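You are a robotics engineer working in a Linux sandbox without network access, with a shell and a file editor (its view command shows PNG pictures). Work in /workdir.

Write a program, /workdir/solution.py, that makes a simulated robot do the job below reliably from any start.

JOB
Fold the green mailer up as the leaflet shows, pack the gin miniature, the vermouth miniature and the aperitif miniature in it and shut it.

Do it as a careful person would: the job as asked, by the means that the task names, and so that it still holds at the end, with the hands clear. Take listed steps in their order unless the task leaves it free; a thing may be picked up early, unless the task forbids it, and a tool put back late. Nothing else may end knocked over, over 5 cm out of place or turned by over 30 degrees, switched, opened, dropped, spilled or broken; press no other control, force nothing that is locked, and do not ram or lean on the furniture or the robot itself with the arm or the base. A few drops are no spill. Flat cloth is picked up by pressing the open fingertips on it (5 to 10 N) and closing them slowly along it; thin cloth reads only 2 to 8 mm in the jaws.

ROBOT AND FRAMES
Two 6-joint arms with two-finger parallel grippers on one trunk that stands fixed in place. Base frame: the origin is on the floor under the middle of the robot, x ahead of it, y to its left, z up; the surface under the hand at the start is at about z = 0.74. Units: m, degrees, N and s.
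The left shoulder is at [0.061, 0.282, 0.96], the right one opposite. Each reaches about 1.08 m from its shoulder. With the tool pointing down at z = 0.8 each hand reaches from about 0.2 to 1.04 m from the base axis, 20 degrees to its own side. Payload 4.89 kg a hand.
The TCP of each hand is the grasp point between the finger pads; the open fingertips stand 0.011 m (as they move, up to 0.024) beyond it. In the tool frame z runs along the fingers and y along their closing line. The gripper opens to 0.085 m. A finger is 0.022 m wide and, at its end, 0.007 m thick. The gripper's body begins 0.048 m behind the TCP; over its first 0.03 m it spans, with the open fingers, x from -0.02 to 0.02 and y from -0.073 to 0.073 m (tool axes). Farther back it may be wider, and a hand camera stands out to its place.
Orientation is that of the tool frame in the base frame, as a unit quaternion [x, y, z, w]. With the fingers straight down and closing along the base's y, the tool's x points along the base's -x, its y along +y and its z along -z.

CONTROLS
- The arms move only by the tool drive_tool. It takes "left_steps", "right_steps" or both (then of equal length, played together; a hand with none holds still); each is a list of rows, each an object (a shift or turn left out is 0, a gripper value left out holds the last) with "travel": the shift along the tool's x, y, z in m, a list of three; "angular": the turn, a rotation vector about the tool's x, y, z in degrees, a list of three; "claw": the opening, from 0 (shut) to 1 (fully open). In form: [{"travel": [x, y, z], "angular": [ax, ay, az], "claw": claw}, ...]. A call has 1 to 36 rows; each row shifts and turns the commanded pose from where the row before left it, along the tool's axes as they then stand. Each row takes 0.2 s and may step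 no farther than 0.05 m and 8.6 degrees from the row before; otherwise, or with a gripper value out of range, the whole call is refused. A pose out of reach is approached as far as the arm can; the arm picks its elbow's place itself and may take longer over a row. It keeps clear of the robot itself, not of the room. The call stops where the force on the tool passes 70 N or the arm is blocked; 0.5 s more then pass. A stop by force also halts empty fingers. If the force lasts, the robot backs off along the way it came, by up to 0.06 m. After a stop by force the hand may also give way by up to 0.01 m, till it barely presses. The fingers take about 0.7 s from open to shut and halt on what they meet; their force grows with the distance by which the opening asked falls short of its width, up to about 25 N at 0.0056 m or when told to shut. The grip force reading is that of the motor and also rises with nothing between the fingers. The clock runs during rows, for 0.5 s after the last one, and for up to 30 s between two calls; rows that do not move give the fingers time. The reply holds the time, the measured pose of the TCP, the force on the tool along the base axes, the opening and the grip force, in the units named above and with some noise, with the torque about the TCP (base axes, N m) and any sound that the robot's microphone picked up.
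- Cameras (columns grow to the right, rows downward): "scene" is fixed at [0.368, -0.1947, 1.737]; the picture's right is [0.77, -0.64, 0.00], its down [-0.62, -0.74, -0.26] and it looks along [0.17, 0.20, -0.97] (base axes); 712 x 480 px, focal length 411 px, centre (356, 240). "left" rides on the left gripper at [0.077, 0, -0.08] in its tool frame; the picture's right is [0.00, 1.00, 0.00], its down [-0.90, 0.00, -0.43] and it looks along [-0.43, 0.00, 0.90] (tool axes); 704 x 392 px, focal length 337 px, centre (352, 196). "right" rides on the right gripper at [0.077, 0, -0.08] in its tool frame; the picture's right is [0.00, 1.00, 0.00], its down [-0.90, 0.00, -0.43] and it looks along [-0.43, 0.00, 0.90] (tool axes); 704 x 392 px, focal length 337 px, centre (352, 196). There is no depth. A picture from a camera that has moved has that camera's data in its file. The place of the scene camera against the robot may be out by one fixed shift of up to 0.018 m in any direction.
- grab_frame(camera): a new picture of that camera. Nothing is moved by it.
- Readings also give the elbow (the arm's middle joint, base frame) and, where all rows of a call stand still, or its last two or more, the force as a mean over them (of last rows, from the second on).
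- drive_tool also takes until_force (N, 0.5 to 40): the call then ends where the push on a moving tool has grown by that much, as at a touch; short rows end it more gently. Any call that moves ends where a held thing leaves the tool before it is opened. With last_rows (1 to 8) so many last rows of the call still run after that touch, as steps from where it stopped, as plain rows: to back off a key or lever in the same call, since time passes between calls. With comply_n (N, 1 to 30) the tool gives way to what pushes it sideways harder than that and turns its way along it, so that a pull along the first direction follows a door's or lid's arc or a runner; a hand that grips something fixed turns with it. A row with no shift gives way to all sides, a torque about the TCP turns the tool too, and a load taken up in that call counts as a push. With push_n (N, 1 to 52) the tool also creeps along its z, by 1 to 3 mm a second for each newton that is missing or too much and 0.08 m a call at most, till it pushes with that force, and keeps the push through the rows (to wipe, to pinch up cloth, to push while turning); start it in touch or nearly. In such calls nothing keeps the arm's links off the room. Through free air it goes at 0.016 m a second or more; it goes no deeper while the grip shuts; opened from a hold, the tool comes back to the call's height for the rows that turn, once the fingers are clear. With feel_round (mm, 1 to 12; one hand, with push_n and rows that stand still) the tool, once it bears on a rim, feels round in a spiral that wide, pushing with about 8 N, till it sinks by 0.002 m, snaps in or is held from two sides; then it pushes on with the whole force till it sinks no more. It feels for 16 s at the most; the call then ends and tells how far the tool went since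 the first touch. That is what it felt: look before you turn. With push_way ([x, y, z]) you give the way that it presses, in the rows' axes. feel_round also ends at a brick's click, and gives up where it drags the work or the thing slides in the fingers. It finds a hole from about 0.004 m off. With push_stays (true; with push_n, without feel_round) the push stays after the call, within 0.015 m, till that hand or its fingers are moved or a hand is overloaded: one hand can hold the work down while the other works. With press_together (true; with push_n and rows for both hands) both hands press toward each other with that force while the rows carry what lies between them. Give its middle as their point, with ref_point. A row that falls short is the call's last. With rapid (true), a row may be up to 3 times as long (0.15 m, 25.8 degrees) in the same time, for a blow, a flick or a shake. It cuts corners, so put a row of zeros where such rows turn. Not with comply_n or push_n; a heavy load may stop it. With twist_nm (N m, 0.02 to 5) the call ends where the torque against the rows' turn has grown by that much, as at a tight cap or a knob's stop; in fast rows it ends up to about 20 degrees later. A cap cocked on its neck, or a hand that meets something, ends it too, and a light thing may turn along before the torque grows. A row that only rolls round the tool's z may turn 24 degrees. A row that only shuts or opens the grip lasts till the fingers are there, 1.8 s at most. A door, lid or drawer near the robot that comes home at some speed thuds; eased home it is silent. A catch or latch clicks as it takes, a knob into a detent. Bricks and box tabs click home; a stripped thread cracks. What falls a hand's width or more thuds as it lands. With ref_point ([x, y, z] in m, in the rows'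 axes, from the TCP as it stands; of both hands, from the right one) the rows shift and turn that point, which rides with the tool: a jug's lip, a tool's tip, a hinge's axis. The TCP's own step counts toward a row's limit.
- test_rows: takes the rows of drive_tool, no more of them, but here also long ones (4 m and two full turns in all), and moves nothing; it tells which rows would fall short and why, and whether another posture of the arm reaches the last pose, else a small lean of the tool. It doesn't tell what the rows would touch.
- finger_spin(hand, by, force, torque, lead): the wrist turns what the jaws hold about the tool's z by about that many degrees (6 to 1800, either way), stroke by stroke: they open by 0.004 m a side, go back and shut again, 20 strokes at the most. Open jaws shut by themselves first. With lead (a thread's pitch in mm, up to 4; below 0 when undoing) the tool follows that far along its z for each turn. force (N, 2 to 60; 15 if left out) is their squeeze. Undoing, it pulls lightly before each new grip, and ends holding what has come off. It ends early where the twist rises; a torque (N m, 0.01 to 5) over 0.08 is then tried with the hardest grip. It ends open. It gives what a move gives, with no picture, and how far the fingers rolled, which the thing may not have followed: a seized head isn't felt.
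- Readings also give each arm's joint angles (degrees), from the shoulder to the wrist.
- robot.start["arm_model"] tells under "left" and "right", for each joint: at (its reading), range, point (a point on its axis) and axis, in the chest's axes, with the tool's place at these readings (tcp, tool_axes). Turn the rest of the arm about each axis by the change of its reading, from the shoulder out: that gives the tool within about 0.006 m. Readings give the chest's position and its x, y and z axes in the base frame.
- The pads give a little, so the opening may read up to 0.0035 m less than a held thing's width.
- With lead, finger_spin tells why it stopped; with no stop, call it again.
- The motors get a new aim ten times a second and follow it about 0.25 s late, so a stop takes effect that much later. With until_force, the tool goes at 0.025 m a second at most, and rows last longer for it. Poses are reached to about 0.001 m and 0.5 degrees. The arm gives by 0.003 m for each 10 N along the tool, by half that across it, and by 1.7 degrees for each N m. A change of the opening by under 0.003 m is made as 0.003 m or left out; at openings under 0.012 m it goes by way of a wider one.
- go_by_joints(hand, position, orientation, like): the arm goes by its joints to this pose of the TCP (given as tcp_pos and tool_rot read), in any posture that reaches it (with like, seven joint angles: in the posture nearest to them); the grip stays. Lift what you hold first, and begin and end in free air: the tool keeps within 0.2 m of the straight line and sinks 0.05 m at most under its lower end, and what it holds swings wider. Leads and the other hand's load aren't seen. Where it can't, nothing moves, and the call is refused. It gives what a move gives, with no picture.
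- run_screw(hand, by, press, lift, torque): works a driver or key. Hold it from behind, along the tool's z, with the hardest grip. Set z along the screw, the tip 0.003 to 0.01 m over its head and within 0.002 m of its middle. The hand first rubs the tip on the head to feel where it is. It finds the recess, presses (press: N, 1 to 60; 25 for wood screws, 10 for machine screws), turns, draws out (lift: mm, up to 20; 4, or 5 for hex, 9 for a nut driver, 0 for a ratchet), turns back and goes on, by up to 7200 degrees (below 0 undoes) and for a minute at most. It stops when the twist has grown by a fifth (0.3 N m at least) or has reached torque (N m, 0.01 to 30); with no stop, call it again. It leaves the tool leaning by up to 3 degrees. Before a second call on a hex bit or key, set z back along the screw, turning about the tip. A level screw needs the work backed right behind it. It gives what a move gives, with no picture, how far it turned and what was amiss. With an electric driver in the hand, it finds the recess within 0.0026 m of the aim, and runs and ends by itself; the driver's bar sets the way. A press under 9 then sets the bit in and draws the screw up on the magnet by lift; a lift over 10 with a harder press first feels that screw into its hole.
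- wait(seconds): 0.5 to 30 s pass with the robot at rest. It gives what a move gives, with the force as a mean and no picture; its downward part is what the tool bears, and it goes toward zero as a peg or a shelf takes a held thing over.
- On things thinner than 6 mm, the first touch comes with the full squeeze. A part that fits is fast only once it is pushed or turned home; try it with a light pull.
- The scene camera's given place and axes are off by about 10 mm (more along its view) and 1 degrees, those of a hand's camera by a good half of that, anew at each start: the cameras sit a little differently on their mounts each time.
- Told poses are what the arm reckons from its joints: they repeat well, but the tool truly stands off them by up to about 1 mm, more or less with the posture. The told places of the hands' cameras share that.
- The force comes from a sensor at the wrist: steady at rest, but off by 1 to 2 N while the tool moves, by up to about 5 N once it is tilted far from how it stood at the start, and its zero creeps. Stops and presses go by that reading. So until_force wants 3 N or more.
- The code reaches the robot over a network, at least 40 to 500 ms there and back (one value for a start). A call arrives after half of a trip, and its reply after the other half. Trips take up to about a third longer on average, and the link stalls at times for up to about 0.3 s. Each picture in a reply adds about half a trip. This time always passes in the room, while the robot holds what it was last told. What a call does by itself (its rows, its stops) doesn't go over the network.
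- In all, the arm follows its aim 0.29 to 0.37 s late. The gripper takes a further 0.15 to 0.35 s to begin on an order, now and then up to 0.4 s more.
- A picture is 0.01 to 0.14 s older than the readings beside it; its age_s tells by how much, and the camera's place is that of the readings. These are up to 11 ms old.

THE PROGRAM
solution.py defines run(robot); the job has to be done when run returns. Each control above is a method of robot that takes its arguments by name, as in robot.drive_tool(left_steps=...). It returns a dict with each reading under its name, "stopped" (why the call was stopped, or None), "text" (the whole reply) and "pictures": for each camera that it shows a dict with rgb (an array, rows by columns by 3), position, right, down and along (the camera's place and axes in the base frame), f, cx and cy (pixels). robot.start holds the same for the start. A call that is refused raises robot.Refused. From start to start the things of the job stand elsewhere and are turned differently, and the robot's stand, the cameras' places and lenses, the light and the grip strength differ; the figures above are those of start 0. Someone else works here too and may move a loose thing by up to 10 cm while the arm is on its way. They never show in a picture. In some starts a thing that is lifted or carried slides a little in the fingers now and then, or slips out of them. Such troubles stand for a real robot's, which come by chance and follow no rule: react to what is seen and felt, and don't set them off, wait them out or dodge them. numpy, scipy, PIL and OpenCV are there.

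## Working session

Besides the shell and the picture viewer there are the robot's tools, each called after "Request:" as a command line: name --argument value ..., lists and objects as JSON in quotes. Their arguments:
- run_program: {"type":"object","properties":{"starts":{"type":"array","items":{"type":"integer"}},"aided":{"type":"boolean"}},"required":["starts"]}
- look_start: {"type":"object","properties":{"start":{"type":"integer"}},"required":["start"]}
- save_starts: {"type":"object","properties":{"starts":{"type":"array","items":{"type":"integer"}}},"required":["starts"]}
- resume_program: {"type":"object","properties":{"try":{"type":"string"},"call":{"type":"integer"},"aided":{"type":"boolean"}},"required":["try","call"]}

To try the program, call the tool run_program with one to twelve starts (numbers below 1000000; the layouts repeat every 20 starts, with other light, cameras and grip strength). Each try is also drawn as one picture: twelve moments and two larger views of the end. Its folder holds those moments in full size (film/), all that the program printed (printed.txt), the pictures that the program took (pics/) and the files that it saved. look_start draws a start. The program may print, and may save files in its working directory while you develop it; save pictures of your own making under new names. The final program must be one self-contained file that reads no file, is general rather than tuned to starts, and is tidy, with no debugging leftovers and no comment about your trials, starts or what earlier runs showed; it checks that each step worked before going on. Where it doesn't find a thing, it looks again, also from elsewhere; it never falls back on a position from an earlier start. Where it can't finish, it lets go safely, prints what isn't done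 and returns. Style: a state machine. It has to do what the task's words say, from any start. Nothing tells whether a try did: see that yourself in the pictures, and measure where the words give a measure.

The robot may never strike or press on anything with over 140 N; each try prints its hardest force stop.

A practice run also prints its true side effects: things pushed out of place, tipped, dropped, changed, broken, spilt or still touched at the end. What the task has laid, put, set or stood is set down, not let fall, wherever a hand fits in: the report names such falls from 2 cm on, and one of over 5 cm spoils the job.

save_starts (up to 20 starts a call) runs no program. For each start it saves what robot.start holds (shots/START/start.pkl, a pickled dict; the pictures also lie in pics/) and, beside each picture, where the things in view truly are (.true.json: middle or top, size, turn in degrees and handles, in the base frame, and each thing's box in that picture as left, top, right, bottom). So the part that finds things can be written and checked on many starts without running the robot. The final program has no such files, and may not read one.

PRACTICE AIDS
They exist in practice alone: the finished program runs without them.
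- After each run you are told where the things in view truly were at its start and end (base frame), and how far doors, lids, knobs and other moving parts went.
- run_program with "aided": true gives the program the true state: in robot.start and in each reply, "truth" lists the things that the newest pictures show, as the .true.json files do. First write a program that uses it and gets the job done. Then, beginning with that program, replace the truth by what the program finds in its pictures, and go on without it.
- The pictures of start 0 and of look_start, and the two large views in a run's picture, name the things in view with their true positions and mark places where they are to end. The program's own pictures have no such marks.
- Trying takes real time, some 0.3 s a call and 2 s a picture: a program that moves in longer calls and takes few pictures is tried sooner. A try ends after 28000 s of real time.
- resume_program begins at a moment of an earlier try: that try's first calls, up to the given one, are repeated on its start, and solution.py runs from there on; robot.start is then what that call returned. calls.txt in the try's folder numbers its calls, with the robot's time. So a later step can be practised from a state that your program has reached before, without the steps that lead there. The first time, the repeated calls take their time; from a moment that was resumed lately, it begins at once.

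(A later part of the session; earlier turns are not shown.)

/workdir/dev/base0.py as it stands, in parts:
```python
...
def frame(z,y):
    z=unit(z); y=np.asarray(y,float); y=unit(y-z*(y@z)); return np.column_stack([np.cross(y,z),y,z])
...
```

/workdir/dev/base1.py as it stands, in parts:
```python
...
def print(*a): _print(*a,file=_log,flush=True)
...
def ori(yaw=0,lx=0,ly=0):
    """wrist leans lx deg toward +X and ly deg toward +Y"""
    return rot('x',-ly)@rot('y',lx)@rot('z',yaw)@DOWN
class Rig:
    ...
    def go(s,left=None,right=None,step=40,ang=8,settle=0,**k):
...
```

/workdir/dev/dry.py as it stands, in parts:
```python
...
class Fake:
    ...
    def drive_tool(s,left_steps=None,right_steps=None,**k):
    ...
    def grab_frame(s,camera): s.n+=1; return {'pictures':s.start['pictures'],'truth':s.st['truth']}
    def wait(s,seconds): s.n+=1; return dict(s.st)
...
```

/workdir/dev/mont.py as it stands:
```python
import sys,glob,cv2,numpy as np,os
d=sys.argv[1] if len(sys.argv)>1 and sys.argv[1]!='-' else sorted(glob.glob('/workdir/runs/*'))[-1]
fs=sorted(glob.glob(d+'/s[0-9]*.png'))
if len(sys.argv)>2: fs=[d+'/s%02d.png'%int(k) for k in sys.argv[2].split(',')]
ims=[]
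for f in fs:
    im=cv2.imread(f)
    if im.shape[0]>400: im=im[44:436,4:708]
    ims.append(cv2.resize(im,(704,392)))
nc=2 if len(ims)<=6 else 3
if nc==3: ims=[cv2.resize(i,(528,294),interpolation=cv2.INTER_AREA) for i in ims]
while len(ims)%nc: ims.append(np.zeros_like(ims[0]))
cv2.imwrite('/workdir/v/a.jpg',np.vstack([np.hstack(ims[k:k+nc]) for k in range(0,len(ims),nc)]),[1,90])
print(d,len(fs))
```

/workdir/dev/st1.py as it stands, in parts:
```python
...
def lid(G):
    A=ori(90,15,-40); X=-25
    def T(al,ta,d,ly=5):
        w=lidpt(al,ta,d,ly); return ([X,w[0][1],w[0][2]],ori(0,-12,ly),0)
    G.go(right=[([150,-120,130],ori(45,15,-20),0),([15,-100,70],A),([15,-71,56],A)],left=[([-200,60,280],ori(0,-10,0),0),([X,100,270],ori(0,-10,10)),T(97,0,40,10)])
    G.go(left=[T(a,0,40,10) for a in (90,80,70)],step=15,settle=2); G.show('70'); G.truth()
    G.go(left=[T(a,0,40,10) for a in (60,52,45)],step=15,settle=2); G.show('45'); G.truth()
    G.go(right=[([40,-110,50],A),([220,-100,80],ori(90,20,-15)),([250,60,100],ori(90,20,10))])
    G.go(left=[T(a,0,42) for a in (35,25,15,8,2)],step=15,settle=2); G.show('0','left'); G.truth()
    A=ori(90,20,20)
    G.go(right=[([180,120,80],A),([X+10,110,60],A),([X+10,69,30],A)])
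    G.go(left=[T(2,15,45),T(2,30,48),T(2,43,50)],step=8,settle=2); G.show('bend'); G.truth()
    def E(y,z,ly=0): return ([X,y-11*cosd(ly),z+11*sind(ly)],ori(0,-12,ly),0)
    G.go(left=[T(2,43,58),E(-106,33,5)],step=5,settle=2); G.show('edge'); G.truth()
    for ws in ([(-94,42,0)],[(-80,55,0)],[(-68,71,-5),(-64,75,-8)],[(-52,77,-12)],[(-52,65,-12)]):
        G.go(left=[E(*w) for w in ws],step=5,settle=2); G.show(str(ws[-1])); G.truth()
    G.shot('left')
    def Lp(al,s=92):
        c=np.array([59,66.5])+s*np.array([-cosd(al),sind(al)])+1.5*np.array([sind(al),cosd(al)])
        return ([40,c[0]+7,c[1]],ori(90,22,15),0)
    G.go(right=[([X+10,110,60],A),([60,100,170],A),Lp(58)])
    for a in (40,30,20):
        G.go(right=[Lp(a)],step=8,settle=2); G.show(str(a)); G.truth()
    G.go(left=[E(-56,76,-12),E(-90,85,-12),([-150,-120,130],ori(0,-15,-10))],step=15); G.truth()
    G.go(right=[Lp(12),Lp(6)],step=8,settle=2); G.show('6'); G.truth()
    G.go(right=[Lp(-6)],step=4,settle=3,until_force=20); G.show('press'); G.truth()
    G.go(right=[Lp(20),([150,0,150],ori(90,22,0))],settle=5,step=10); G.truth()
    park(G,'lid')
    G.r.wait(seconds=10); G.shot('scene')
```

```bash
cd /workdir; dev/L | tail -70; python3 dev/mont.py
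```

```text
hold t=451.1 l -35.0,-58.9,68.7 e -0.0,1.1,5.7 F -0.2,-0.7,14.3 w0
wing t=457.1 r 117.4,42.5,107.2 e 0.2,0.6,-0.8 F 3.3,1.7,-0.9 w0
 T: [-0.2 -1.   2. ] -77 0 FW=90 LBE=90 LIW=86 LOW=90 LWT=93 L=7 RBE=90 RIW=96 RLW=26 ROW=90 RWT=83
wing t=459.9 r 92.3,23.2,107.3 e 1.3,0.7,-0.7 F 5.5,0.7,0.6 w0
 T: [-0.2 -1.   2. ] -77 0 RLW=78
wing t=463.4 r 53.9,32.8,107.4 e -0.6,0.6,-0.6 F 2.0,-1.4,2.9 w0
 T: [-0.2 -1.   1. ] -77 0 L=-2 RLW=150 TF=1
wing t=465.1 r 43.6,49.1,106.9 e -0.4,0.2,-1.1 F 1.1,-1.4,2.1 w0
 T: [-0.2 -1.   1. ] -77 0 BW=88 L=-4 RLW=172
 T: [-0.2 -1.   1. ] -77 0 BW=89 L=-2 RLW=91
[1 wing] T: [ 0.5 -2.2  1. ] -77 0 
== end of wing t=473.9
hold t=479.5 r 34.6,-58.2,69.8 e -0.4,1.8,6.8 F 0.5,-1.7,17.7 w0
wing t=484.9 l -117.7,42.7,108.2 e -0.5,0.8,0.2 F -0.1,3.9,-0.2 w0
 T: [-1.   0.2  2. ] -77 0 FW=91 LLW=25
wing t=487.6 l -91.8,23.2,107.8 e -0.8,0.7,-0.2 F -3.2,2.8,0.3 w0
 T: [-1.   0.2  1. ] -77 0 LLW=80 L=8
wing t=490.3 l -54.1,32.4,108.6 e 0.3,0.2,0.6 F -1.5,-0.1,-0.8 w0
 T: [0. 0. 1.] -77 0 LLW=149 L=-2
wing t=492.0 l -43.6,48.7,107.6 e 0.4,-0.2,-0.4 F -1.0,-1.1,-1.3 w0
 T: [0. 0. 1.] -77 0 BW=88 LLW=172 L=-4
 T: [0. 0. 1.] -77 0 BW=89 LLW=90 L=-2
[2 wing] T: [0. 0. 1.] -77 0 
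== end of wing t=501.8
70 t=508.2 l -24.7,19.8,210.2 e 0.3,1.4,-0.3 F 0.5,1.2,0.9 w0 | r 14.1,-70.6,55.7 e -0.9,0.4,-0.3 F 0.9,-0.1,2.2 w0
 T: [-2.5 -6.6  1. ] -74 0 L=14 TF=3
45 t=510.5 l -24.6,-37.2,174.5 e 0.4,1.3,-0.5 F 0.1,1.0,1.1 w0 | r 14.1,-70.7,55.7 e -0.9,0.3,-0.3 F 0.5,-0.2,2.5 w0
 T: [-2.5 -6.6  1. ] -74 0 L=40
0 t=516.8 l -24.4,-108.1,73.9 e 0.6,0.4,-0.5 F 1.0,0.2,1.0 w0
 T: [-3.5 -6.4  1. ] -74 0 L=86
bend t=521.9 l -23.6,-105.1,43.3 e 1.4,0.2,3.5 F 0.6,-2.7,10.4 w0 | r -16.5,68.8,29.0 e -1.5,-0.2,-1.0 F 1.6,0.1,-0.7 w0
 T: [-2.5 -6.6  2. ] -74 0 BW=91 TF=48
edge t=523.8 l -23.7,-116.0,34.5 e 1.3,0.9,0.6 F 0.6,-0.4,3.4 w0 | r -16.5,68.9,28.9 e -1.5,-0.1,-1.1 F 1.6,-0.1,-0.8 w0
 T: [-2.5 -6.6  1. ] -74 0 TF=46
(-94, 42, 0) t=525.5 l -23.8,-105.3,41.5 e 1.2,-0.3,-0.5 F 0.2,-2.9,0.6 w0 | r -16.3,69.6,29.2 e -1.3,0.6,-0.8 F 2.1,2.2,-1.0 w0
 T: [-1.7  1.4  1. ] -75 0 L=87 TF=40
(-80, 55, 0) t=527.4 l -23.7,-91.1,54.8 e 1.3,-0.1,-0.2 F 0.7,-2.9,1.4 w0 | r -16.3,69.7,29.2 e -1.3,0.7,-0.8 F 2.0,3.0,-1.3 w0
 T: [-1.7  1.4  1. ] -76 0 TF=36
(-64, 75, -8) t=530.3 l -24.0,-74.5,72.5 e 1.0,0.4,-1.0 F 0.0,-0.3,0.5 w0 | r -16.4,69.3,29.2 e -1.4,0.3,-0.8 F 1.8,0.8,-0.7 w0
 T: [-1.7  1.4  1. ] -76 0 L=84 TF=24
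(-52, 77, -12) t=532.0 l -24.1,-62.5,74.0 e 0.9,0.2,-0.7 F 0.3,0.2,0.2 w0 | r -16.3,69.3,29.2 e -1.3,0.3,-0.8 F 1.8,1.1,-0.5 w0
 T: [-1.7  1.4  1. ] -76 0 TF=23
(-52, 65, -12) t=533.8 l -24.2,-62.7,68.1 e 0.8,0.0,5.4 F -1.5,-2.0,15.0 w0 | r -16.2,69.3,29.3 e -1.2,0.3,-0.7 F 2.0,1.7,-1.1 w0
 T: [-1.7  1.4  1. ] -76 0 L=88 TF=19
[3 ] T: [-1.7  1.4  1. ] -76 0 
40 t=538.7 l -24.1,-62.8,68.2 e 0.9,-0.0,5.5 F -1.3,-2.0,15.0 w0 | r 38.8,-3.7,125.9 e -1.2,-0.2,-0.8 F 1.5,-0.1,-0.1 w0
 T: [-1.7  1.4  1. ] -76 0 
30 t=540.4 l -24.1,-62.8,68.2 e 0.9,-0.0,5.5 F -1.2,-2.2,14.9 w0 | r 39.1,-13.2,113.4 e -0.9,-0.2,-0.4 F 1.3,-0.3,-0.2 w0
 T: [-1.7  1.4  1. ] -76 0 
20 t=542.1 l -24.1,-62.8,68.2 e 0.9,-0.0,5.5 F -1.3,-2.0,14.9 w0 | r 39.4,-20.5,99.1 e -0.6,-0.6,-0.2 F 1.2,-0.3,0.0 w0
 T: [-1.7  1.4  1. ] -76 0 
 T: [-1.7  1.4  1. ] -76 0 L=70 TF=22
6 t=547.8 l -148.8,-120.5,128.5 e 1.2,-0.5,-1.5 F 0.4,0.1,-0.2 w0 | r 39.4,-25.1,77.1 e -0.6,0.3,-0.5 F 1.4,-0.6,1.0 w0
 T: [-1.7  1.4  1. ] -76 0 L=86
  stopped: stopped in row 5 (right hand): the force on the tool changed by as much as was asked; the commanded pose now lies on the row's line, as far along as the tool got
press t=549.4 l -148.9,-120.5,128.5 e 0.0,0.0,0.0 F 0.3,0.1,0.1 w0 | r 39.6,-24.6,74.1 e 0.0,0.0,0.0 F 1.2,-0.1,2.5 w0
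 T: [-1.7  1.4  1. ] -76 0 L=88 TF=17
 T: [-1.7  1.4  1. ] -76 0 L=55
[4 lid] T: [-1.7  1.4  1. ] -76 0 
== end of lid t=557.4
[5 ] T: [0. 0. 1.] -76 0 
/workdir/runs/037_start9 5
```

```bash
cd /workdir; awk '$2>498 && $2<505' runs/037_start9/calls.txt | tr '\n' ';'
python3 - <<'E'
s=open('dev/st1.py').read()
s=s.replace("A=ori(90,15,-40); X=-25","A=ori(90,15,-40); X=-20")
s=s.replace("([15,-100,70],A),([15,-71,56],A)]","([X+5,-100,70],A),([X+5,-65,56],A)]")
s=s.replace("([X+10,110,60],A),([X+10,69,30],A)]","([X+3,110,60],A),([X+3,66,30],A)]")
s=s.replace("G.go(left=[T(2,43,58),E(-106,33,5)]","G.go(left=[T(2,42,58),E(-110,33,3),E(-110,27,0)]")
s=s.replace("([(-94,42,0)],[(-80,55,0)],","([(-102,30,0)],[(-94,38,0)],[(-80,52,0)],")
open('dev/st1.py','w').write(s)
E
dev/mk 'G.from_truth(); lid(G)'; python3 dev/dry.py 561 19 -78
```

```text
209 501.8 s drive_tool;210 501.9 s grab_frame;calls 27 time 59
```

Request:
resume_program --try "037_start9" --call 210 --aided true

```text
start 9: the program ran to its end; ended at 570 s after 27 calls; force stops 0; side effects: none; picture: runs/038_start9/film.png
truly, at the start (base frame, m): green mailer middle [0.551, 0.015, 0.741], turned -80.0 degrees; gin miniature middle [0.777, 0.257, 0.75], turned 93.0 degrees; green mailer inside top [0.555, 0.016, 0.743], turned -80.0 degrees; vermouth miniature middle [0.693, 0.346, 0.75], turned -60.0 degrees; aperitif miniature middle [0.698, -0.203, 0.75], turned -96.0 degrees; green mailer right inner wall middle [0.584, -0.179, 0.741], turned to 0.0 degrees (shut 90.0, open 0.0); green mailer right wall top middle [0.578, -0.144, 0.741], turned to 0.0 degrees (shut 90.0, open 0.0); green mailer right back ear middle [0.659, -0.084, 0.741], turned to 0.0 degrees (shut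 90.0, open 0.0); green mailer right outer wall middle [0.572, -0.109, 0.741], turned to -0.0 degrees (shut 90.0, open 0.0); green mailer right lid wing middle [0.748, -0.059, 0.741], turned to 0.0 degrees (shut 90.0, open 0.0); green mailer left inner wall middle [0.517, 0.21, 0.741], turned to 0.0 degrees (shut 90.0, open 0.0); green mailer right front ear middle [0.482, -0.115, 0.741], turned to -0.0 degrees (shut 90.0, open 0.0); green mailer left wall top middle [0.523, 0.175, 0.741], turned to 0.0 degrees (shut 90.0, open 0.0); green mailer left back ear middle [0.62, 0.145, 0.741], turned to 0.0 degrees (shut 90.0, open 0.0); green mailer left outer wall middle [0.529, 0.139, 0.741], turned to -0.0 degrees (shut 90.0, open 0.0); green mailer back wall middle [0.641, 0.031, 0.741], turned to -0.0 degrees (shut 90.0, open 0.0)
truly, at the end (base frame, m): green mailer middle [0.558, 0.018, 0.741], turned -78.0 degrees; gin miniature middle [0.574, -0.032, 0.753], turned 102.0 degrees; vermouth miniature middle [0.553, 0.068, 0.753], turned 101.0 degrees; aperitif miniature middle [0.564, 0.019, 0.753], turned -78.0 degrees; green mailer right wall top middle [0.577, -0.071, 0.807], turned to 82.8 degrees (shut 90.0, open 0.0); green mailer left wall top middle [0.539, 0.106, 0.806], turned to 92.7 degrees (shut 90.0, open 0.0); green mailer right outer wall middle [0.578, -0.074, 0.774], turned to 89.6 degrees (shut 90.0, open 0.0); green mailer right lid wing middle [0.576, -0.062, 0.78], turned to 90.5 degrees (shut 90.0, open 0.0); green mailer right inner wall middle [0.576, -0.067, 0.775], turned to 96.5 degrees (shut 90.0, open 0.0); green mailer left outer wall middle [0.539, 0.109, 0.774], turned to 89.6 degrees (shut 90.0, open 0.0); green mailer left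 lid wing middle [0.542, 0.098, 0.78], turned to 90.0 degrees (shut 90.0, open 0.0); green mailer left inner wall middle [0.54, 0.102, 0.774], turned to 86.7 degrees (shut 90.0, open 0.0); green mailer lid middle [0.559, 0.018, 0.804], turned to 91.5 degrees (shut 90.0, open 0.0); green mailer front wall middle [0.5, 0.005, 0.774], turned to 89.6 degrees (shut 90.0, open 0.0); green mailer tuck flap middle [0.503, 0.006, 0.773], turned to 88.1 degrees (shut 90.0, open 0.0); green mailer back wall middle [0.615, 0.03, 0.774], turned to 90.8 degrees (shut 90.0, open 0.0)
truly, parts that move: green mailer right inner wall turns from 90 (shut) to 0 (open) degrees: 0 at the start, 0 to 96.5 on the way, 96.5 at the end; green mailer right wall top turns from 90 (shut) to 0 (open) degrees: 0 at the start, 0 to 83.1 on the way, 82.8 at the end; green mailer right back ear turns from 90 (shut) to 0 (open) degrees: 0 at the start, 0 to 89.5 on the way, 89.5 at the end; green mailer right outer wall turns from 90 (shut) to 0 (open) degrees: -0 at the start, -0 to 89.6 on the way, 89.6 at the end; green mailer right lid wing turns from 90 (shut) to 0 (open) degrees: 0 at the start, 0 to 172 on the way, 90.5 at the end; green mailer left inner wall turns from 90 (shut) to 0 (open) degrees: 0 at the start, 0 to 86.7 on the way, 86.7 at the end; green mailer right front ear turns from 90 (shut) to 0 (open) degrees: -0 at the start, -0 to -0 on the way, -0 at the end; green mailer left wall top turns from 90 (shut) to 0 (open) degrees: 0 at the start, 0 to 93.2 on the way, 92.7 at the end
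```

```bash
cd /workdir; dev/L | tail -70; python3 dev/mont.py
```

```text
70 t=508.1 l -21.1,17.9,209.5 e -1.1,-0.5,-1.0 F -0.1,1.4,0.6 w0 | r -14.6,-65.2,56.5 e 0.4,-0.2,0.5 F 0.6,-0.9,2.9 w0
 T: [-1.   0.2  2. ] -77 0 FW=91 LIW=86 LLW=90 LOW=90 LWT=93 L=17 RIW=96 RLW=91 ROW=90 RWT=83 TF=3
45 t=510.5 l -21.3,-39.4,173.7 e -1.3,-0.9,-1.3 F 0.3,1.0,1.2 w0 | r -14.5,-65.1,56.5 e 0.5,-0.1,0.5 F 0.2,-0.3,2.6 w0
 T: [-1.   0.2  1. ] -77 0 L=43
0 t=516.8 l -21.1,-109.1,72.7 e -1.1,-0.6,-1.7 F 0.3,0.5,0.7 w0
 T: [-1.   0.2  1. ] -77 0 LBE=90 L=87
bend t=521.8 l -21.6,-106.8,40.0 e -1.6,-1.5,0.2 F -0.2,-1.2,6.6 w0 | r -16.7,66.3,30.6 e 0.3,0.3,0.6 F 1.7,-0.7,-1.3 w0
 T: [-0.4 -1.9  2. ] -76 0 BW=91 RBE=90 TF=44
edge t=524.1 l -21.9,-122.5,25.3 e -1.9,-1.5,-1.7 F -0.1,-2.3,0.7 w0 | r -16.6,66.8,30.5 e 0.4,0.8,0.5 F 1.5,1.8,-1.2 w0
 T: [-0.4 -1.9  1. ] -77 0 TF=30
(-102, 30, 0) t=525.7 l -22.6,-114.9,27.3 e -2.6,-1.9,-2.7 F -0.2,-6.0,0.1 w0 | r -16.2,67.3,30.4 e 0.8,1.3,0.4 F 2.3,5.3,-3.2 w0
 T: [-0.4 -1.9  1. ] -77 0 BW=90 L=83 TF=45
(-94, 38, 0) t=527.4 l -22.4,-106.6,36.2 e -2.4,-1.6,-1.8 F -0.3,-4.2,0.0 w0 | r -16.3,67.1,30.5 e 0.7,1.1,0.5 F 2.2,4.6,-2.1 w0
 T: [-0.4 -1.9  1. ] -77 0 L=75 TF=62
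(-80, 52, 0) t=529.3 l -21.6,-92.3,49.9 e -1.6,-1.3,-2.1 F 0.2,-3.2,0.3 w0 | r -16.4,66.7,30.5 e 0.6,0.7,0.5 F 2.1,3.1,-1.5 w0
 T: [ 0.5 -2.2  1. ] -77 0 L=64 TF=82
(-64, 75, -8) t=531.6 l -22.0,-75.8,71.7 e -2.0,-0.9,-1.8 F -0.2,-2.8,-0.1 w0 | r -16.6,66.5,30.8 e 0.4,0.5,0.8 F 1.9,2.3,-0.7 w0
 T: [-0.7 -2.9  1. ] -77 0 L=51 TF=94
(-52, 77, -12) t=533.3 l -21.4,-63.4,72.8 e -1.4,-0.6,-1.9 F 0.1,-2.1,0.1 w0 | r -16.6,66.5,30.8 e 0.4,0.5,0.8 F 1.9,2.4,-0.6 w0
 T: [-0.7 -2.9  1. ] -77 0 L=47 TF=105
(-52, 65, -12) t=535.0 l -21.4,-63.4,65.0 e -1.4,-0.6,2.3 F -1.6,-2.6,10.0 w0 | r -16.6,66.5,30.8 e 0.4,0.5,0.8 F 2.1,2.6,-0.9 w0
 T: [-0.7 -2.9  1. ] -77 0 TF=103
[1 ] T: [-0.7 -2.9  1. ] -77 0 
40 t=539.8 l -21.2,-64.6,65.0 e -1.2,-1.8,2.3 F -1.5,-4.9,10.0 w0 | r 39.9,-1.2,130.0 e -0.1,2.3,3.2 F 1.1,5.5,4.7 w0
 T: [-0.7 -2.9  1. ] -77 0 TF=100
30 t=541.5 l -21.2,-64.5,64.9 e -1.2,-1.7,2.2 F -1.3,-4.6,9.7 w0 | r 40.2,-12.6,115.0 e 0.2,0.3,1.2 F 2.0,2.2,1.5 w0
 T: [-0.7 -2.9  1. ] -77 0 L=59 TF=111
20 t=543.2 l -21.2,-64.4,64.9 e -1.2,-1.6,2.2 F -1.0,-4.0,9.7 w0 | r 40.2,-19.8,100.9 e 0.2,0.1,1.5 F 1.4,1.1,2.3 w0
 T: [-0.7 -2.9  1. ] -77 0 L=70 TF=109
 T: [-0.2 -1.   1. ] -78 0 L=70 TF=103
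6 t=548.6 l -151.8,-120.5,128.5 e -1.8,-0.5,-1.5 F 0.5,0.3,-0.3 w0 | r 40.0,-24.9,78.4 e -0.0,0.4,0.8 F 1.3,-0.0,0.6 w0
 T: [-0.2 -1.   1. ] -78 0 FW=90 L=86 TF=93
  stopped: stopped in row 6 (right hand): the force on the tool changed by as much as was asked; the commanded pose now lies on the row's line, as far along as the tool got
press t=550.5 l -151.9,-120.5,128.5 e 0.0,0.0,0.0 F 0.4,0.5,-0.3 w0 | r 40.3,-25.2,69.3 e 0.0,0.0,0.0 F 0.6,-0.5,2.8 w0
 T: [-0.2 -1.   1. ] -78 0 L=92 TF=88
 T: [-0.2 -1.   1. ] -78 0 
[2 lid] T: [-0.2 -1.   1. ] -78 0 
== end of lid t=558.8
[3 ] T: [0. 0. 1.] -78 0 
/workdir/runs/038_start9 3
```

```bash
cd /workdir
cp dev/st1.py dev/st1_ok.py; python3 -c "
import cv2
im=cv2.imread('runs/038_start9/film.png'); print(im.shape)"; ls runs/038_start9 runs/038_start9/film; cat shots/3/pics/000_scene.true.json | python3 -c "
import json,sys
d=json.load(sys.stdin)
print(type(d), d.keys() if isinstance(d,dict) else len(d))
for t in (d if isinstance(d,list) else d['things']): print({k:v for k,v in t.items()} if 'mailer ' not in t['name'] else t['name'])
"
```

```text
(1000, 1280, 3)
runs/038_start9:
calls.txt
film
film.png
log.txt
pics
printed.txt
s01.png
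s02.png
s03.png
solution.py

runs/038_start9/film:
00_445s.png
01_469s.png
02_469s.png
03_496s.png
04_502s.png
05_529s.png
06_529s.png
07_559s.png
08_559s.png
09_570s.png
10_570s.png
11_570s.png
<class 'dict'> dict_keys(['time_s', 'things'])
{'name': 'green mailer', 'centre': [0.505, -0.021, 0.742], 'size': [0.186, 0.118, 0.003], 'yaw': -110.0, 'tilt': 0, 'foot_top_z': [0.74, 0.743], 'box': [330, 220, 415, 280]}
{'name': 'gin miniature', 'centre': [0.519, 0.224, 0.752], 'size': [0.044, 0.097, 0.02], 'yaw': -88.0, 'tilt': 3, 'foot_top_z': [0.74, 0.764], 'box': [263, 273, 294, 315]}
green mailer inside
{'name': 'vermouth miniature', 'centre': [0.743, 0.168, 0.75], 'size': [0.044, 0.097, 0.02], 'yaw': -28.0, 'tilt': 0, 'foot_top_z': [0.74, 0.76], 'box': [236, 189, 278, 208]}
{'name': 'aperitif miniature', 'centre': [0.635, -0.398, 0.75], 'size': [0.044, 0.097, 0.02], 'yaw': 66.0, 'tilt': 0, 'foot_top_z': [0.74, 0.76], 'box': [474, 118, 493, 153]}
green mailer left inner wall
green mailer left wall top
green mailer left outer wall
green mailer left front ear
green mailer right back ear
green mailer right lid wing
green mailer left back ear
green mailer right inner wall
green mailer right wall top
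{'name': 'copper tray', 'centre': [0.595, 0.445, 0.751], 'size': [0.245, 0.245, 0.022], 'yaw': -90.0, 'tilt': 0, 'foot_top_z': [0.74, 0.762], 'box': [106, 265, 244, 380]}
green mailer right outer wall
```

View /workdir/v/top.jpg

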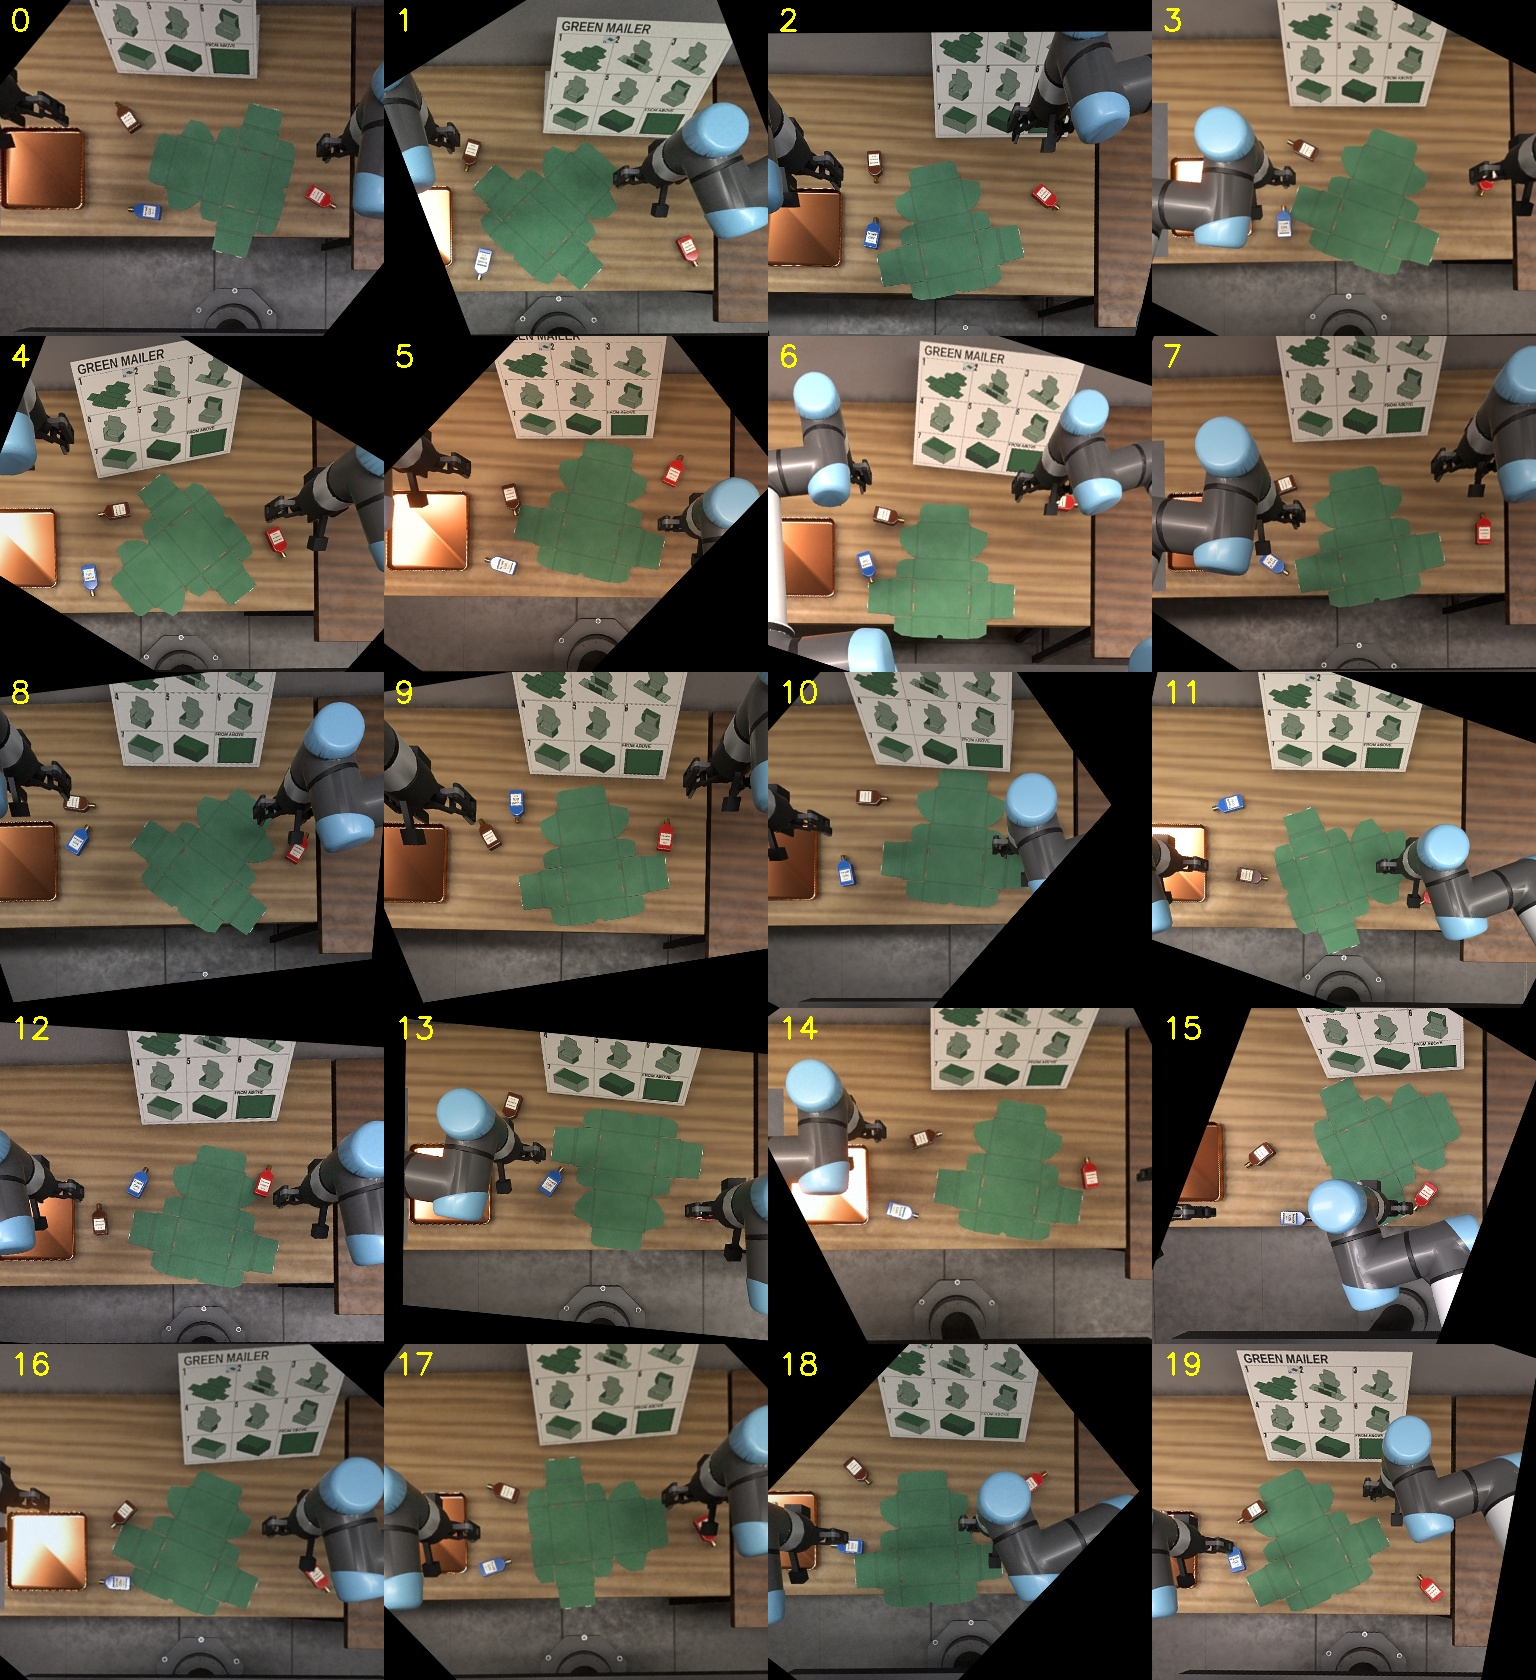

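```bash
cd /workdir; ls runs/036_start9/pics | head -8; ls runs/036_start9/pics | wc -l; cat runs/036_start9/pics/$(ls runs/036_start9/pics | grep json | head -1) | head -c 600; echo; python3 - <<'E'
import pickle,numpy as np,json
np.set_printoptions(precision=2,suppress=True,linewidth=200)
for i in range(20):
    s=pickle.load(open(f'shots/{i}/start.pkl','rb')); p=s['pictures']['scene']
    T=json.load(open(f'shots/{i}/pics/000_scene.true.json'))['things']
    tr=[t for t in T if 'tray' in t['name']]
    print(i,np.array(p['position']),np.array(p['along']),round(p['f']),p['rgb'].shape[:2],round(s['pictures']['left']['f']),round(s['pictures']['right']['f']),'L',np.array(s['left_tcp_pos']),'R',np.array(s['right_tcp_pos']),np.array(s['left_tool_rot'])[1],np.array(s['right_tool_rot'])[1],tr[0]['centre'][:2] if tr else '', sorted(set(t['name'] for t in T if 'mailer' not in t['name'] and 'miniat' not in t['name'] and 'tray' not in t['name'])))
print(s.keys()); print(s['arm_model']['left'])
E
```

```text
182_scene.json
182_scene.png
183_scene.json
183_scene.png
186_left.json
186_left.png
190_left.json
190_left.png
40
{"position": [0.3089, -0.0181, 1.651], "right": [0.1554, -0.9878, 0.0], "down": [-0.9229, -0.1452, -0.3567], "along": [0.3523, 0.0554, -0.9342], "f": 525.5, "cx": 356.0, "cy": 240.0, "age_s": 0.036}
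0 [ 0.37 -0.19  1.74] [ 0.17  0.2  -0.97] 411 (480, 712) 337 337 L [0.66 0.29 1.04] R [ 0.59 -0.35  1.05] 1.0 1.0 [0.645, 0.495] []
1 [0.35 0.25 1.75] [ 0.1  -0.25 -0.96] 489 (480, 712) 337 337 L [0.62 0.42 1.04] R [ 0.56 -0.05  0.99] 1.0 1.0  []
2 [0.15 0.07 1.7 ] [ 0.36  0.   -0.93] 556 (480, 712) 337 337 L [0.48 0.37 1.07] R [ 0.63 -0.12  1.  ] 1.0 1.0  []
3 [0.39 0.08 1.75] [ 0.14 -0.07 -0.99] 423 (480, 712) 337 337 L [0.57 0.23 1.01] R [ 0.57 -0.28  1.03] 1.0 1.0 [0.595, 0.445] []
4 [0.33 0.21 1.71] [ 0.24 -0.15 -0.96] 546 (480, 712) 337 337 L [0.69 0.42 1.07] R [ 0.55 -0.12  1.03] 1.0 1.0 [0.545, 0.595] []
5 [ 0.47 -0.06  1.77] [ 0.15  0.15 -0.98] 584 (480, 712) 337 337 L [0.69 0.3  1.04] R [ 0.58 -0.24  1.  ] 1.0 1.0  []
6 [0.01 0.19 2.04] [ 0.37 -0.12 -0.92] 659 (480, 712) 337 337 L [0.55 0.35 1.05] R [ 0.55 -0.12  1.02] 1.0 1.0  []
7 [0.26 0.06 1.73] [ 0.24 -0.16 -0.96] 381 (480, 712) 337 337 L [0.52 0.22 1.04] R [ 0.64 -0.2   0.99] 1.0 1.0  []
8 [0.28 0.05 1.72] [ 0.34  0.04 -0.94] 572 (480, 712) 337 337 L [0.64 0.37 1.04] R [ 0.6  -0.16  0.98] 1.0 1.0  []
9 [ 0.31 -0.02  1.65] [ 0.35  0.06 -0.93] 526 (480, 712) 337 337 L [0.58 0.29 1.08] R [ 0.69 -0.25  1.  ] 1.0 1.0  []
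10 [ 0.36 -0.1   1.74] [ 0.26  0.3  -0.92] 610 (480, 712) 337 337 L [0.6  0.39 1.  ] R [ 0.55 -0.12  0.99] 1.0 1.0  []
11 [0.43 0.11 1.79] [ 0.18 -0.06 -0.98] 538 (480, 712) 337 337 L [0.55 0.45 0.98] R [ 0.55 -0.09  0.98] 1.0 1.0 [0.595, 0.595] []
12 [0.34 0.07 1.72] [ 0.22 -0.01 -0.97] 500 (480, 712) 337 337 L [0.55 0.37 0.98] R [ 0.53 -0.19  1.  ] 1.0 1.0 [0.545, 0.545] []
13 [ 0.49 -0.05  1.76] [ 0.13 -0.01 -0.99] 561 (480, 712) 337 337 L [0.67 0.18 0.98] R [ 0.54 -0.26  1.05] 1.0 1.0 [0.645, 0.445] []
14 [0.52 0.12 1.74] [ 0.08 -0.16 -0.98] 410 (480, 712) 337 337 L [0.73 0.3  0.97] R [ 0.63 -0.41  0.99] 1.0 1.0 [0.645, 0.445] []
15 [ 0.53 -0.3   1.76] [ 0.11  0.28 -0.95] 596 (480, 712) 337 337 L [0.54 0.3  1.02] R [ 0.54 -0.14  1.02] 1.0 1.0 [0.695, 0.545] []
16 [0.36 0.05 1.81] [ 0.1  -0.08 -0.99] 381 (480, 712) 337 337 L [0.59 0.42 1.06] R [ 0.53 -0.17  1.07] 1.0 1.0 [0.545, 0.495] []
17 [0.36 0.06 1.76] [ 0.12 -0.13 -0.98] 383 (480, 712) 337 337 L [0.52 0.32 1.04] R [ 0.59 -0.21  1.02] 1.0 1.0 [0.595, 0.495] []
18 [0.46 0.01 1.77] [ 0.13  0.14 -0.98] 611 (480, 712) 337 337 L [0.53 0.33 1.04] R [ 0.56 -0.05  1.02] 1.0 1.0  []
19 [ 0.39 -0.01  1.77] [ 0.03  0.16 -0.99] 401 (480, 712) 337 337 L [0.51 0.36 1.  ] R [ 0.64 -0.08  0.98] 1.0 1.0  []
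dict_keys(['stopped', 'text', 'clock', 'left_tcp_pos', 'left_tool_rot', 'left_wrist_force', 'left_moment', 'left_gripper_width', 'left_grasp_force', 'left_joint angles', 'left_elbow', 'right_tcp_pos', 'right_tool_rot', 'right_wrist_force', 'right_moment', 'right_gripper_width', 'right_grasp_force', 'right_joint angles', 'right_elbow', 'chest position', 'chest axes', 'pictures', 'arm_model'])
{'at': [-10.13, -4.54, 0.0, 115.97, 111.45, 90.0, -10.17], 'range': [[-170.0, 170.0], [-95.0, 112.0], [0.0, 0.0], [2.0, 164.0], [-66.0, 273.0], [-170.0, 170.0], [-175.0, 175.0]], 'point': [[0.06, 0.42, 0.0], [0.0843, 0.2842, 0.0], [0.0843, 0.2842, 0.0], [0.0281, 0.4072, 0.4237], [0.3873, 0.4714, 0.2804], [0.4097, 0.3463, 0.2804], [0.5082, 0.3639, 0.1805]], 'axis': [[0.0, 0.0, -1.0], [-0.1759, 0.9844, 0.0], [0.0, 0.0, 0.0], [-0.1759, 0.9844, 0.0], [0.1759, -0.9844, 0.0], [0.9844, 0.1759, 0.0004], [-0.0004, -0.0001, 1.0]], 'slides': [False, False, False, False, False, False, False], 'tcp': [0.5082, 0.3639, 0.0384], 'tool_axes': [[-1.0, 0.0007, -0.0004], [0.0007, 1.0, 0.0001], [0.0004, 0.0001, -1.0]]}
```

```bash
mkdir -p /workdir/src; cd /workdir; cat > src/a_core.py <<'E'
"""Fold the green mailer, pack the three miniatures in it and shut it.

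Lengths are in mm, angles in degrees, heights from the table top.  In the mailer's frame x runs
along its long side, y points from the front wall to the lid, and the origin lies under the middle
of its floor.  Side +1 is the right hand's, side -1 the left hand's.
"""
from collections import namedtuple

import cv2
import numpy as np
from scipy.spatial.transform import Rotation

TABLE = 740.0
FULL_GAP = 85.2
HAND = {1: "right", -1: "left"}
SIDES = (1, -1)


class Setback(Exception):
    """A step did not go as planned; the hands back off and the robot looks again."""


# ---------------------------------------------------------------- geometry

def sind(angle):
    return np.sin(np.radians(angle))


def cosd(angle):
    return np.cos(np.radians(angle))


def ray(angle):
    return np.array([cosd(angle), sind(angle)])


def bearing(vector):
    return np.degrees(np.arctan2(vector[1], vector[0]))


def wrap(angle):
    return (angle + 180) % 360 - 180


def turn(x=0.0, y=0.0, z=0.0):
    """The matrix of a rotation vector."""
    return cv2.Rodrigues(np.radians([x, y, z]))[0]


def finger_reach(gap):
    """How far the fingertips stand beyond the TCP at this opening."""
    return np.sqrt(57.5 ** 2 - (gap / 2 - 5.7) ** 2) - 33


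def hand_axes(yaw, lean_x=0.0, lean_y=0.0):
    """Fingers down with the camera on -y, then yawed, then the wrist leant toward +x and +y."""
    down = np.array([[0, -1, 0], [-1, 0, 0], [0, 0, -1.0]])
    return turn(x=-lean_y) @ turn(y=lean_x) @ turn(z=yaw) @ down


Way = namedtuple("Way", "tip axes gap")  # a hand's fingertip middle, tool axes and opening


class Frame:
    """A place on the table.  With side -1 the ways made in it are mirrored in x."""

    def __init__(self, x, y, yaw, side=1):
        self.xy, self.yaw, self.side = np.array([x, y], float), float(yaw), side
        self.origin, self.axes = np.array([x, y, TABLE]), turn(z=yaw)

    def mirror(self, side):
        return Frame(*self.xy, self.yaw, side)

    def shifted(self, x=0.0, y=0.0, yaw=0.0):
        return Frame(*self.to_base([x, y, 0])[:2], self.yaw + yaw, self.side)

    def to_base(self, points):
        return (np.asarray(points, float) * [self.side, 1, 1]) @ self.axes.T + self.origin

    def to_local(self, points):
        return (np.asarray(points, float) - self.origin) @ self.axes * [self.side, 1, 1]

    def way(self, x, y, z, yaw=0.0, lean_x=0.0, lean_y=0.0, gap=0.0):
        axes = self.axes @ hand_axes(self.side * yaw, self.side * lean_x, lean_y)
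        return Way(self.to_base([x, y, z]), axes, gap)


def raised(way, height):
    return way._replace(tip=way.tip + [0, 0, height])


# ---------------------------------------------------------------- arms

class Arms:
    """Drives the fingertips along lists of ways and keeps the latest readings."""

    DOWN = np.diag([-1.0, 1.0, -1.0])

    def __init__(self, robot):
        self.robot = robot
        self.reply = robot.wait(seconds=0.5)
        self.heard = ""
        self.aim = {}
        for side in SIDES:
            gap = min(1000 * self.reading(side, "gripper_width"), FULL_GAP)
            self.aim[side] = Way(None, None, float(gap))
            self.sync(side)

    def reading(self, side, name):
        return np.array(self.reply[f"{HAND[side]}_{name}"], float)

    def gap(self, side):
        return float(1000 * self.reading(side, "gripper_width"))

    def force(self, side):
        return self.reading(side, "wrist_force")

    def measured(self, side):
        axes = Rotation.from_quat(self.reading(side, "tool_rot")).as_matrix()
        gap = self.aim[side].gap
        return Way(1000 * self.reading(side, "tcp_pos") + axes[:, 2] * finger_reach(gap), axes, gap)

    def sync(self, *sides):
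        """Count further moves from where these hands are read to be; they must be free."""
        for side in sides:
            self.aim[side] = self.measured(side)

    @staticmethod
    def azimuth(side, way):
        """The direction of the arm's plane; the wrist rolls up to 175 degrees either way of it."""
        wrist = (way.tip - 260 * way.axes[:, 2])[:2] - [60, -420 * side]
        return bearing(wrist) - side * np.degrees(np.arcsin(134 / max(np.hypot(*wrist), 135)))

    def split(self, side, way):
        """A way's orientation as a tilt and a roll that lies within the wrist's range."""
        axis = np.cross([0, 0, -1.0], way.axes[:, 2])
        tilt = axis / max(np.linalg.norm(axis), 1e-9) * np.degrees(np.arccos(np.clip(-way.axes[2, 2], -1, 1)))
        roll = bearing((turn(*-tilt) @ way.axes @ self.DOWN)[:, 0])
        middle = self.azimuth(side, way)
        return np.array([tilt[0], tilt[1], middle + wrap(roll - middle)])

    def plan(self, paths, step):
        """The rows of drive_tool for these paths, with both hands reaching each way together."""
        rows = {side: [] for side in paths}
        for index in range(max(map(len, paths.values()))):
            legs, count = {}, 1
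            for side, path in paths.items():
                start, end = self.aim[side], path[min(index, len(path) - 1)]
                here, there = (way.tip - way.axes[:, 2] * finger_reach(way.gap) for way in (start, end))
                first, last = self.split(side, start), self.split(side, end)
                swing = np.hypot(*(last - first)[:2]) + abs(last[2] - first[2])
                count = max(count, int(np.ceil(max(np.linalg.norm(there - here) / step, swing / 8) - 1e-3)))
                legs[side] = (start.axes, (there - here) / 1000, first, last, end)
            for side, (axes, shift, first, last, end) in legs.items():
                for tilt_x, tilt_y, roll in np.linspace(first, last, count + 1)[1:]:
                    after = turn(tilt_x, tilt_y) @ turn(z=roll) @ self.DOWN
                    rows[side].append({"travel": (axes.T @ shift / count).tolist(),
                                       "angular": Rotation.from_matrix(axes.T @ after).as_rotvec(True).tolist(),
                                       "claw": end.gap / FULL_GAP})
                    axes = after
                self.aim[side] = end
        return rows

    def move(self, paths, step=45, settle=0, touch=None):
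        """Follow {side: ways}.  With touch (N), stop at contact and tell whether there was one."""
        rows = self.plan(paths, step)
        rows = {side: steps + [{}] * settle for side, steps in rows.items()}
        options = {"until_force": touch} if touch else {}
        for first in range(0, len(next(iter(rows.values()))), 36):
            batch = {f"{HAND[side]}_steps": steps[first:first + 36] for side, steps in rows.items()}
            self.reply = self.robot.drive_tool(**batch, **options)
            self.heard += "".join(line for line in self.reply["text"].splitlines() if "heard" in line)
            stopped = self.reply["stopped"]
            if stopped or "out of reach" in self.reply["text"]:
                self.sync(*SIDES)
                if touch and stopped and "as was asked" in stopped:
                    return True
                raise Setback(stopped or "a pose was out of reach")
        return False
E
cat > src/z_debug.py <<'E'


# ======================================================= development only
import pickle, time
_log = open("log.txt", "w")
def log(*a):
    print(*a, file=_log, flush=True)
def f3(v): return ','.join('%.1f' % x for x in v)
def truth_of(reply):
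    return {t['name']: t for t in reply.get('truth', [])}
def true_frame(T, name='green mailer'):
    t = T[name]; return Frame(t['centre'][0] * 1000, t['centre'][1] * 1000, t['yaw'])
def show(arms, frame, tag='', *sides):
    log(tag, 't=%.1f' % arms.reply['clock'], ' | '.join(
        f"{HAND[s][0]} {f3(frame.to_local(arms.measured(s).tip))} e {f3((arms.measured(s).tip - arms.aim[s].tip) @ frame.axes)} F {f3(arms.force(s) @ frame.axes)} w{arms.gap(s):.0f}" for s in (sides or SIDES[::-1])))
E
cat > src/x_collect.py <<'E'

def run(robot):
    A = Arms(robot); sets = []
    def grab(tag, cams=("scene", "left", "right")):
        S = {'tag': tag, 'pics': {}, 'truth': {}}
        for c in cams:
            r = robot.grab_frame(camera=c); S['pics'][c] = r['pictures'][c]; S['truth'].update(truth_of(r))
        S['reply'] = {k: v for k, v in A.reply.items() if k not in ('pictures', 'truth')}
        sets.append(S); return S['truth']
    def both(F, *a, **k):
        A.move({s: [F.mirror(s).way(*a, **k)] for s in SIDES}, settle=1)
    F = Frame(620, 0, -90)
    both(F, 380, -40, 330, 90, 12); T = grab('survey')
    B = true_frame(T).shifted(0, 57); F = Frame(*B.xy, -90)
    both(F, 200, -190, 300, 15, 20, -10); grab('front')
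    both(F, 190, 0, 220, 120, 10, 0); grab('near')
    for n in ('gin', 'vermouth', 'aperitif'):
        t = T.get(n + ' miniature')
        if t is None: log('no', n); continue
        P = true_frame(T, n + ' miniature'); s = -1 if P.xy[1] > B.xy[1] else 1
        w = P.shifted(yaw=180).way(0, 12, 120, 0, 0, -20, gap=80)
        if abs(A.split(s, w)[2] - A.azimuth(s, w)) > 150: w = P.way(0, 12, 120, 0, 0, -20, gap=80)
        A.move({s: [w]}, settle=1); grab(n, (HAND[s],))
        A.move({s: [raised(w, -75)]}, settle=1); grab(n + ' low', (HAND[s],))
        A.move({s: [w, F.mirror(s).way(250, 0, 220, 90, 10, 0)]})
    # drag test
    both(F, 300, 0, 200, 90, 10); T = grab('before', ('scene',)); B = true_frame(T)
    need = wrap(-90 - B.yaw); d = float(np.clip(need, -50, 50))
    best = min(([(200, 0), (-200, 0)], [(-200, 0), (200, 0)], [(0, 265), (30, -92)], [(30, -92), (0, 265)]),
               key=lambda p: abs(wrap(bearing(np.subtract(p[1], p[0])) + B.yaw + d / 2 - 90)))
    def W(k, s, z):
        Bk = B.shifted(0, 57, d * k).shifted(0, -57); p = Bk.to_base([*best[0 if s == 1 else 1], 0])
        return Frame(p[0], p[1], -90 + d * (k - .5), s).way(0, 0, z, 45, 0, 0)
    A.move({s: [W(0, s, 100), W(0, s, 15)] for s in SIDES}); A.sync(*SIDES)
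    A.move({s: [W(0, s, -1.5)] for s in SIDES}, step=5, settle=2); show(A, F, 'press')
    A.move({s: [W(k, s, -1.5) for k in np.linspace(0, .5, 5)] for s in SIDES}, step=15); show(A, F, 'half')
    A.move({s: [W(k, s, -1.5) for k in np.linspace(.5, 1, 5)] for s in SIDES}, step=15, settle=2); show(A, F, 'end')
    A.move({s: [W(1, s, 100)] for s in SIDES}); both(F, 380, -40, 330, 90, 12); T = grab('after'); B2 = true_frame(T)
    log('turn asked', d, 'got', wrap(B2.yaw - B.yaw), 'centre moved', B2.shifted(0, 57).xy - B.shifted(0, 57).xy, best)
    pickle.dump(sets, open('sets.pkl', 'wb'))
E
cat src/a_core.py src/z_debug.py src/x_collect.py > solution.py; python3 -m py_compile solution.py; echo ok
```

```text
ok
```

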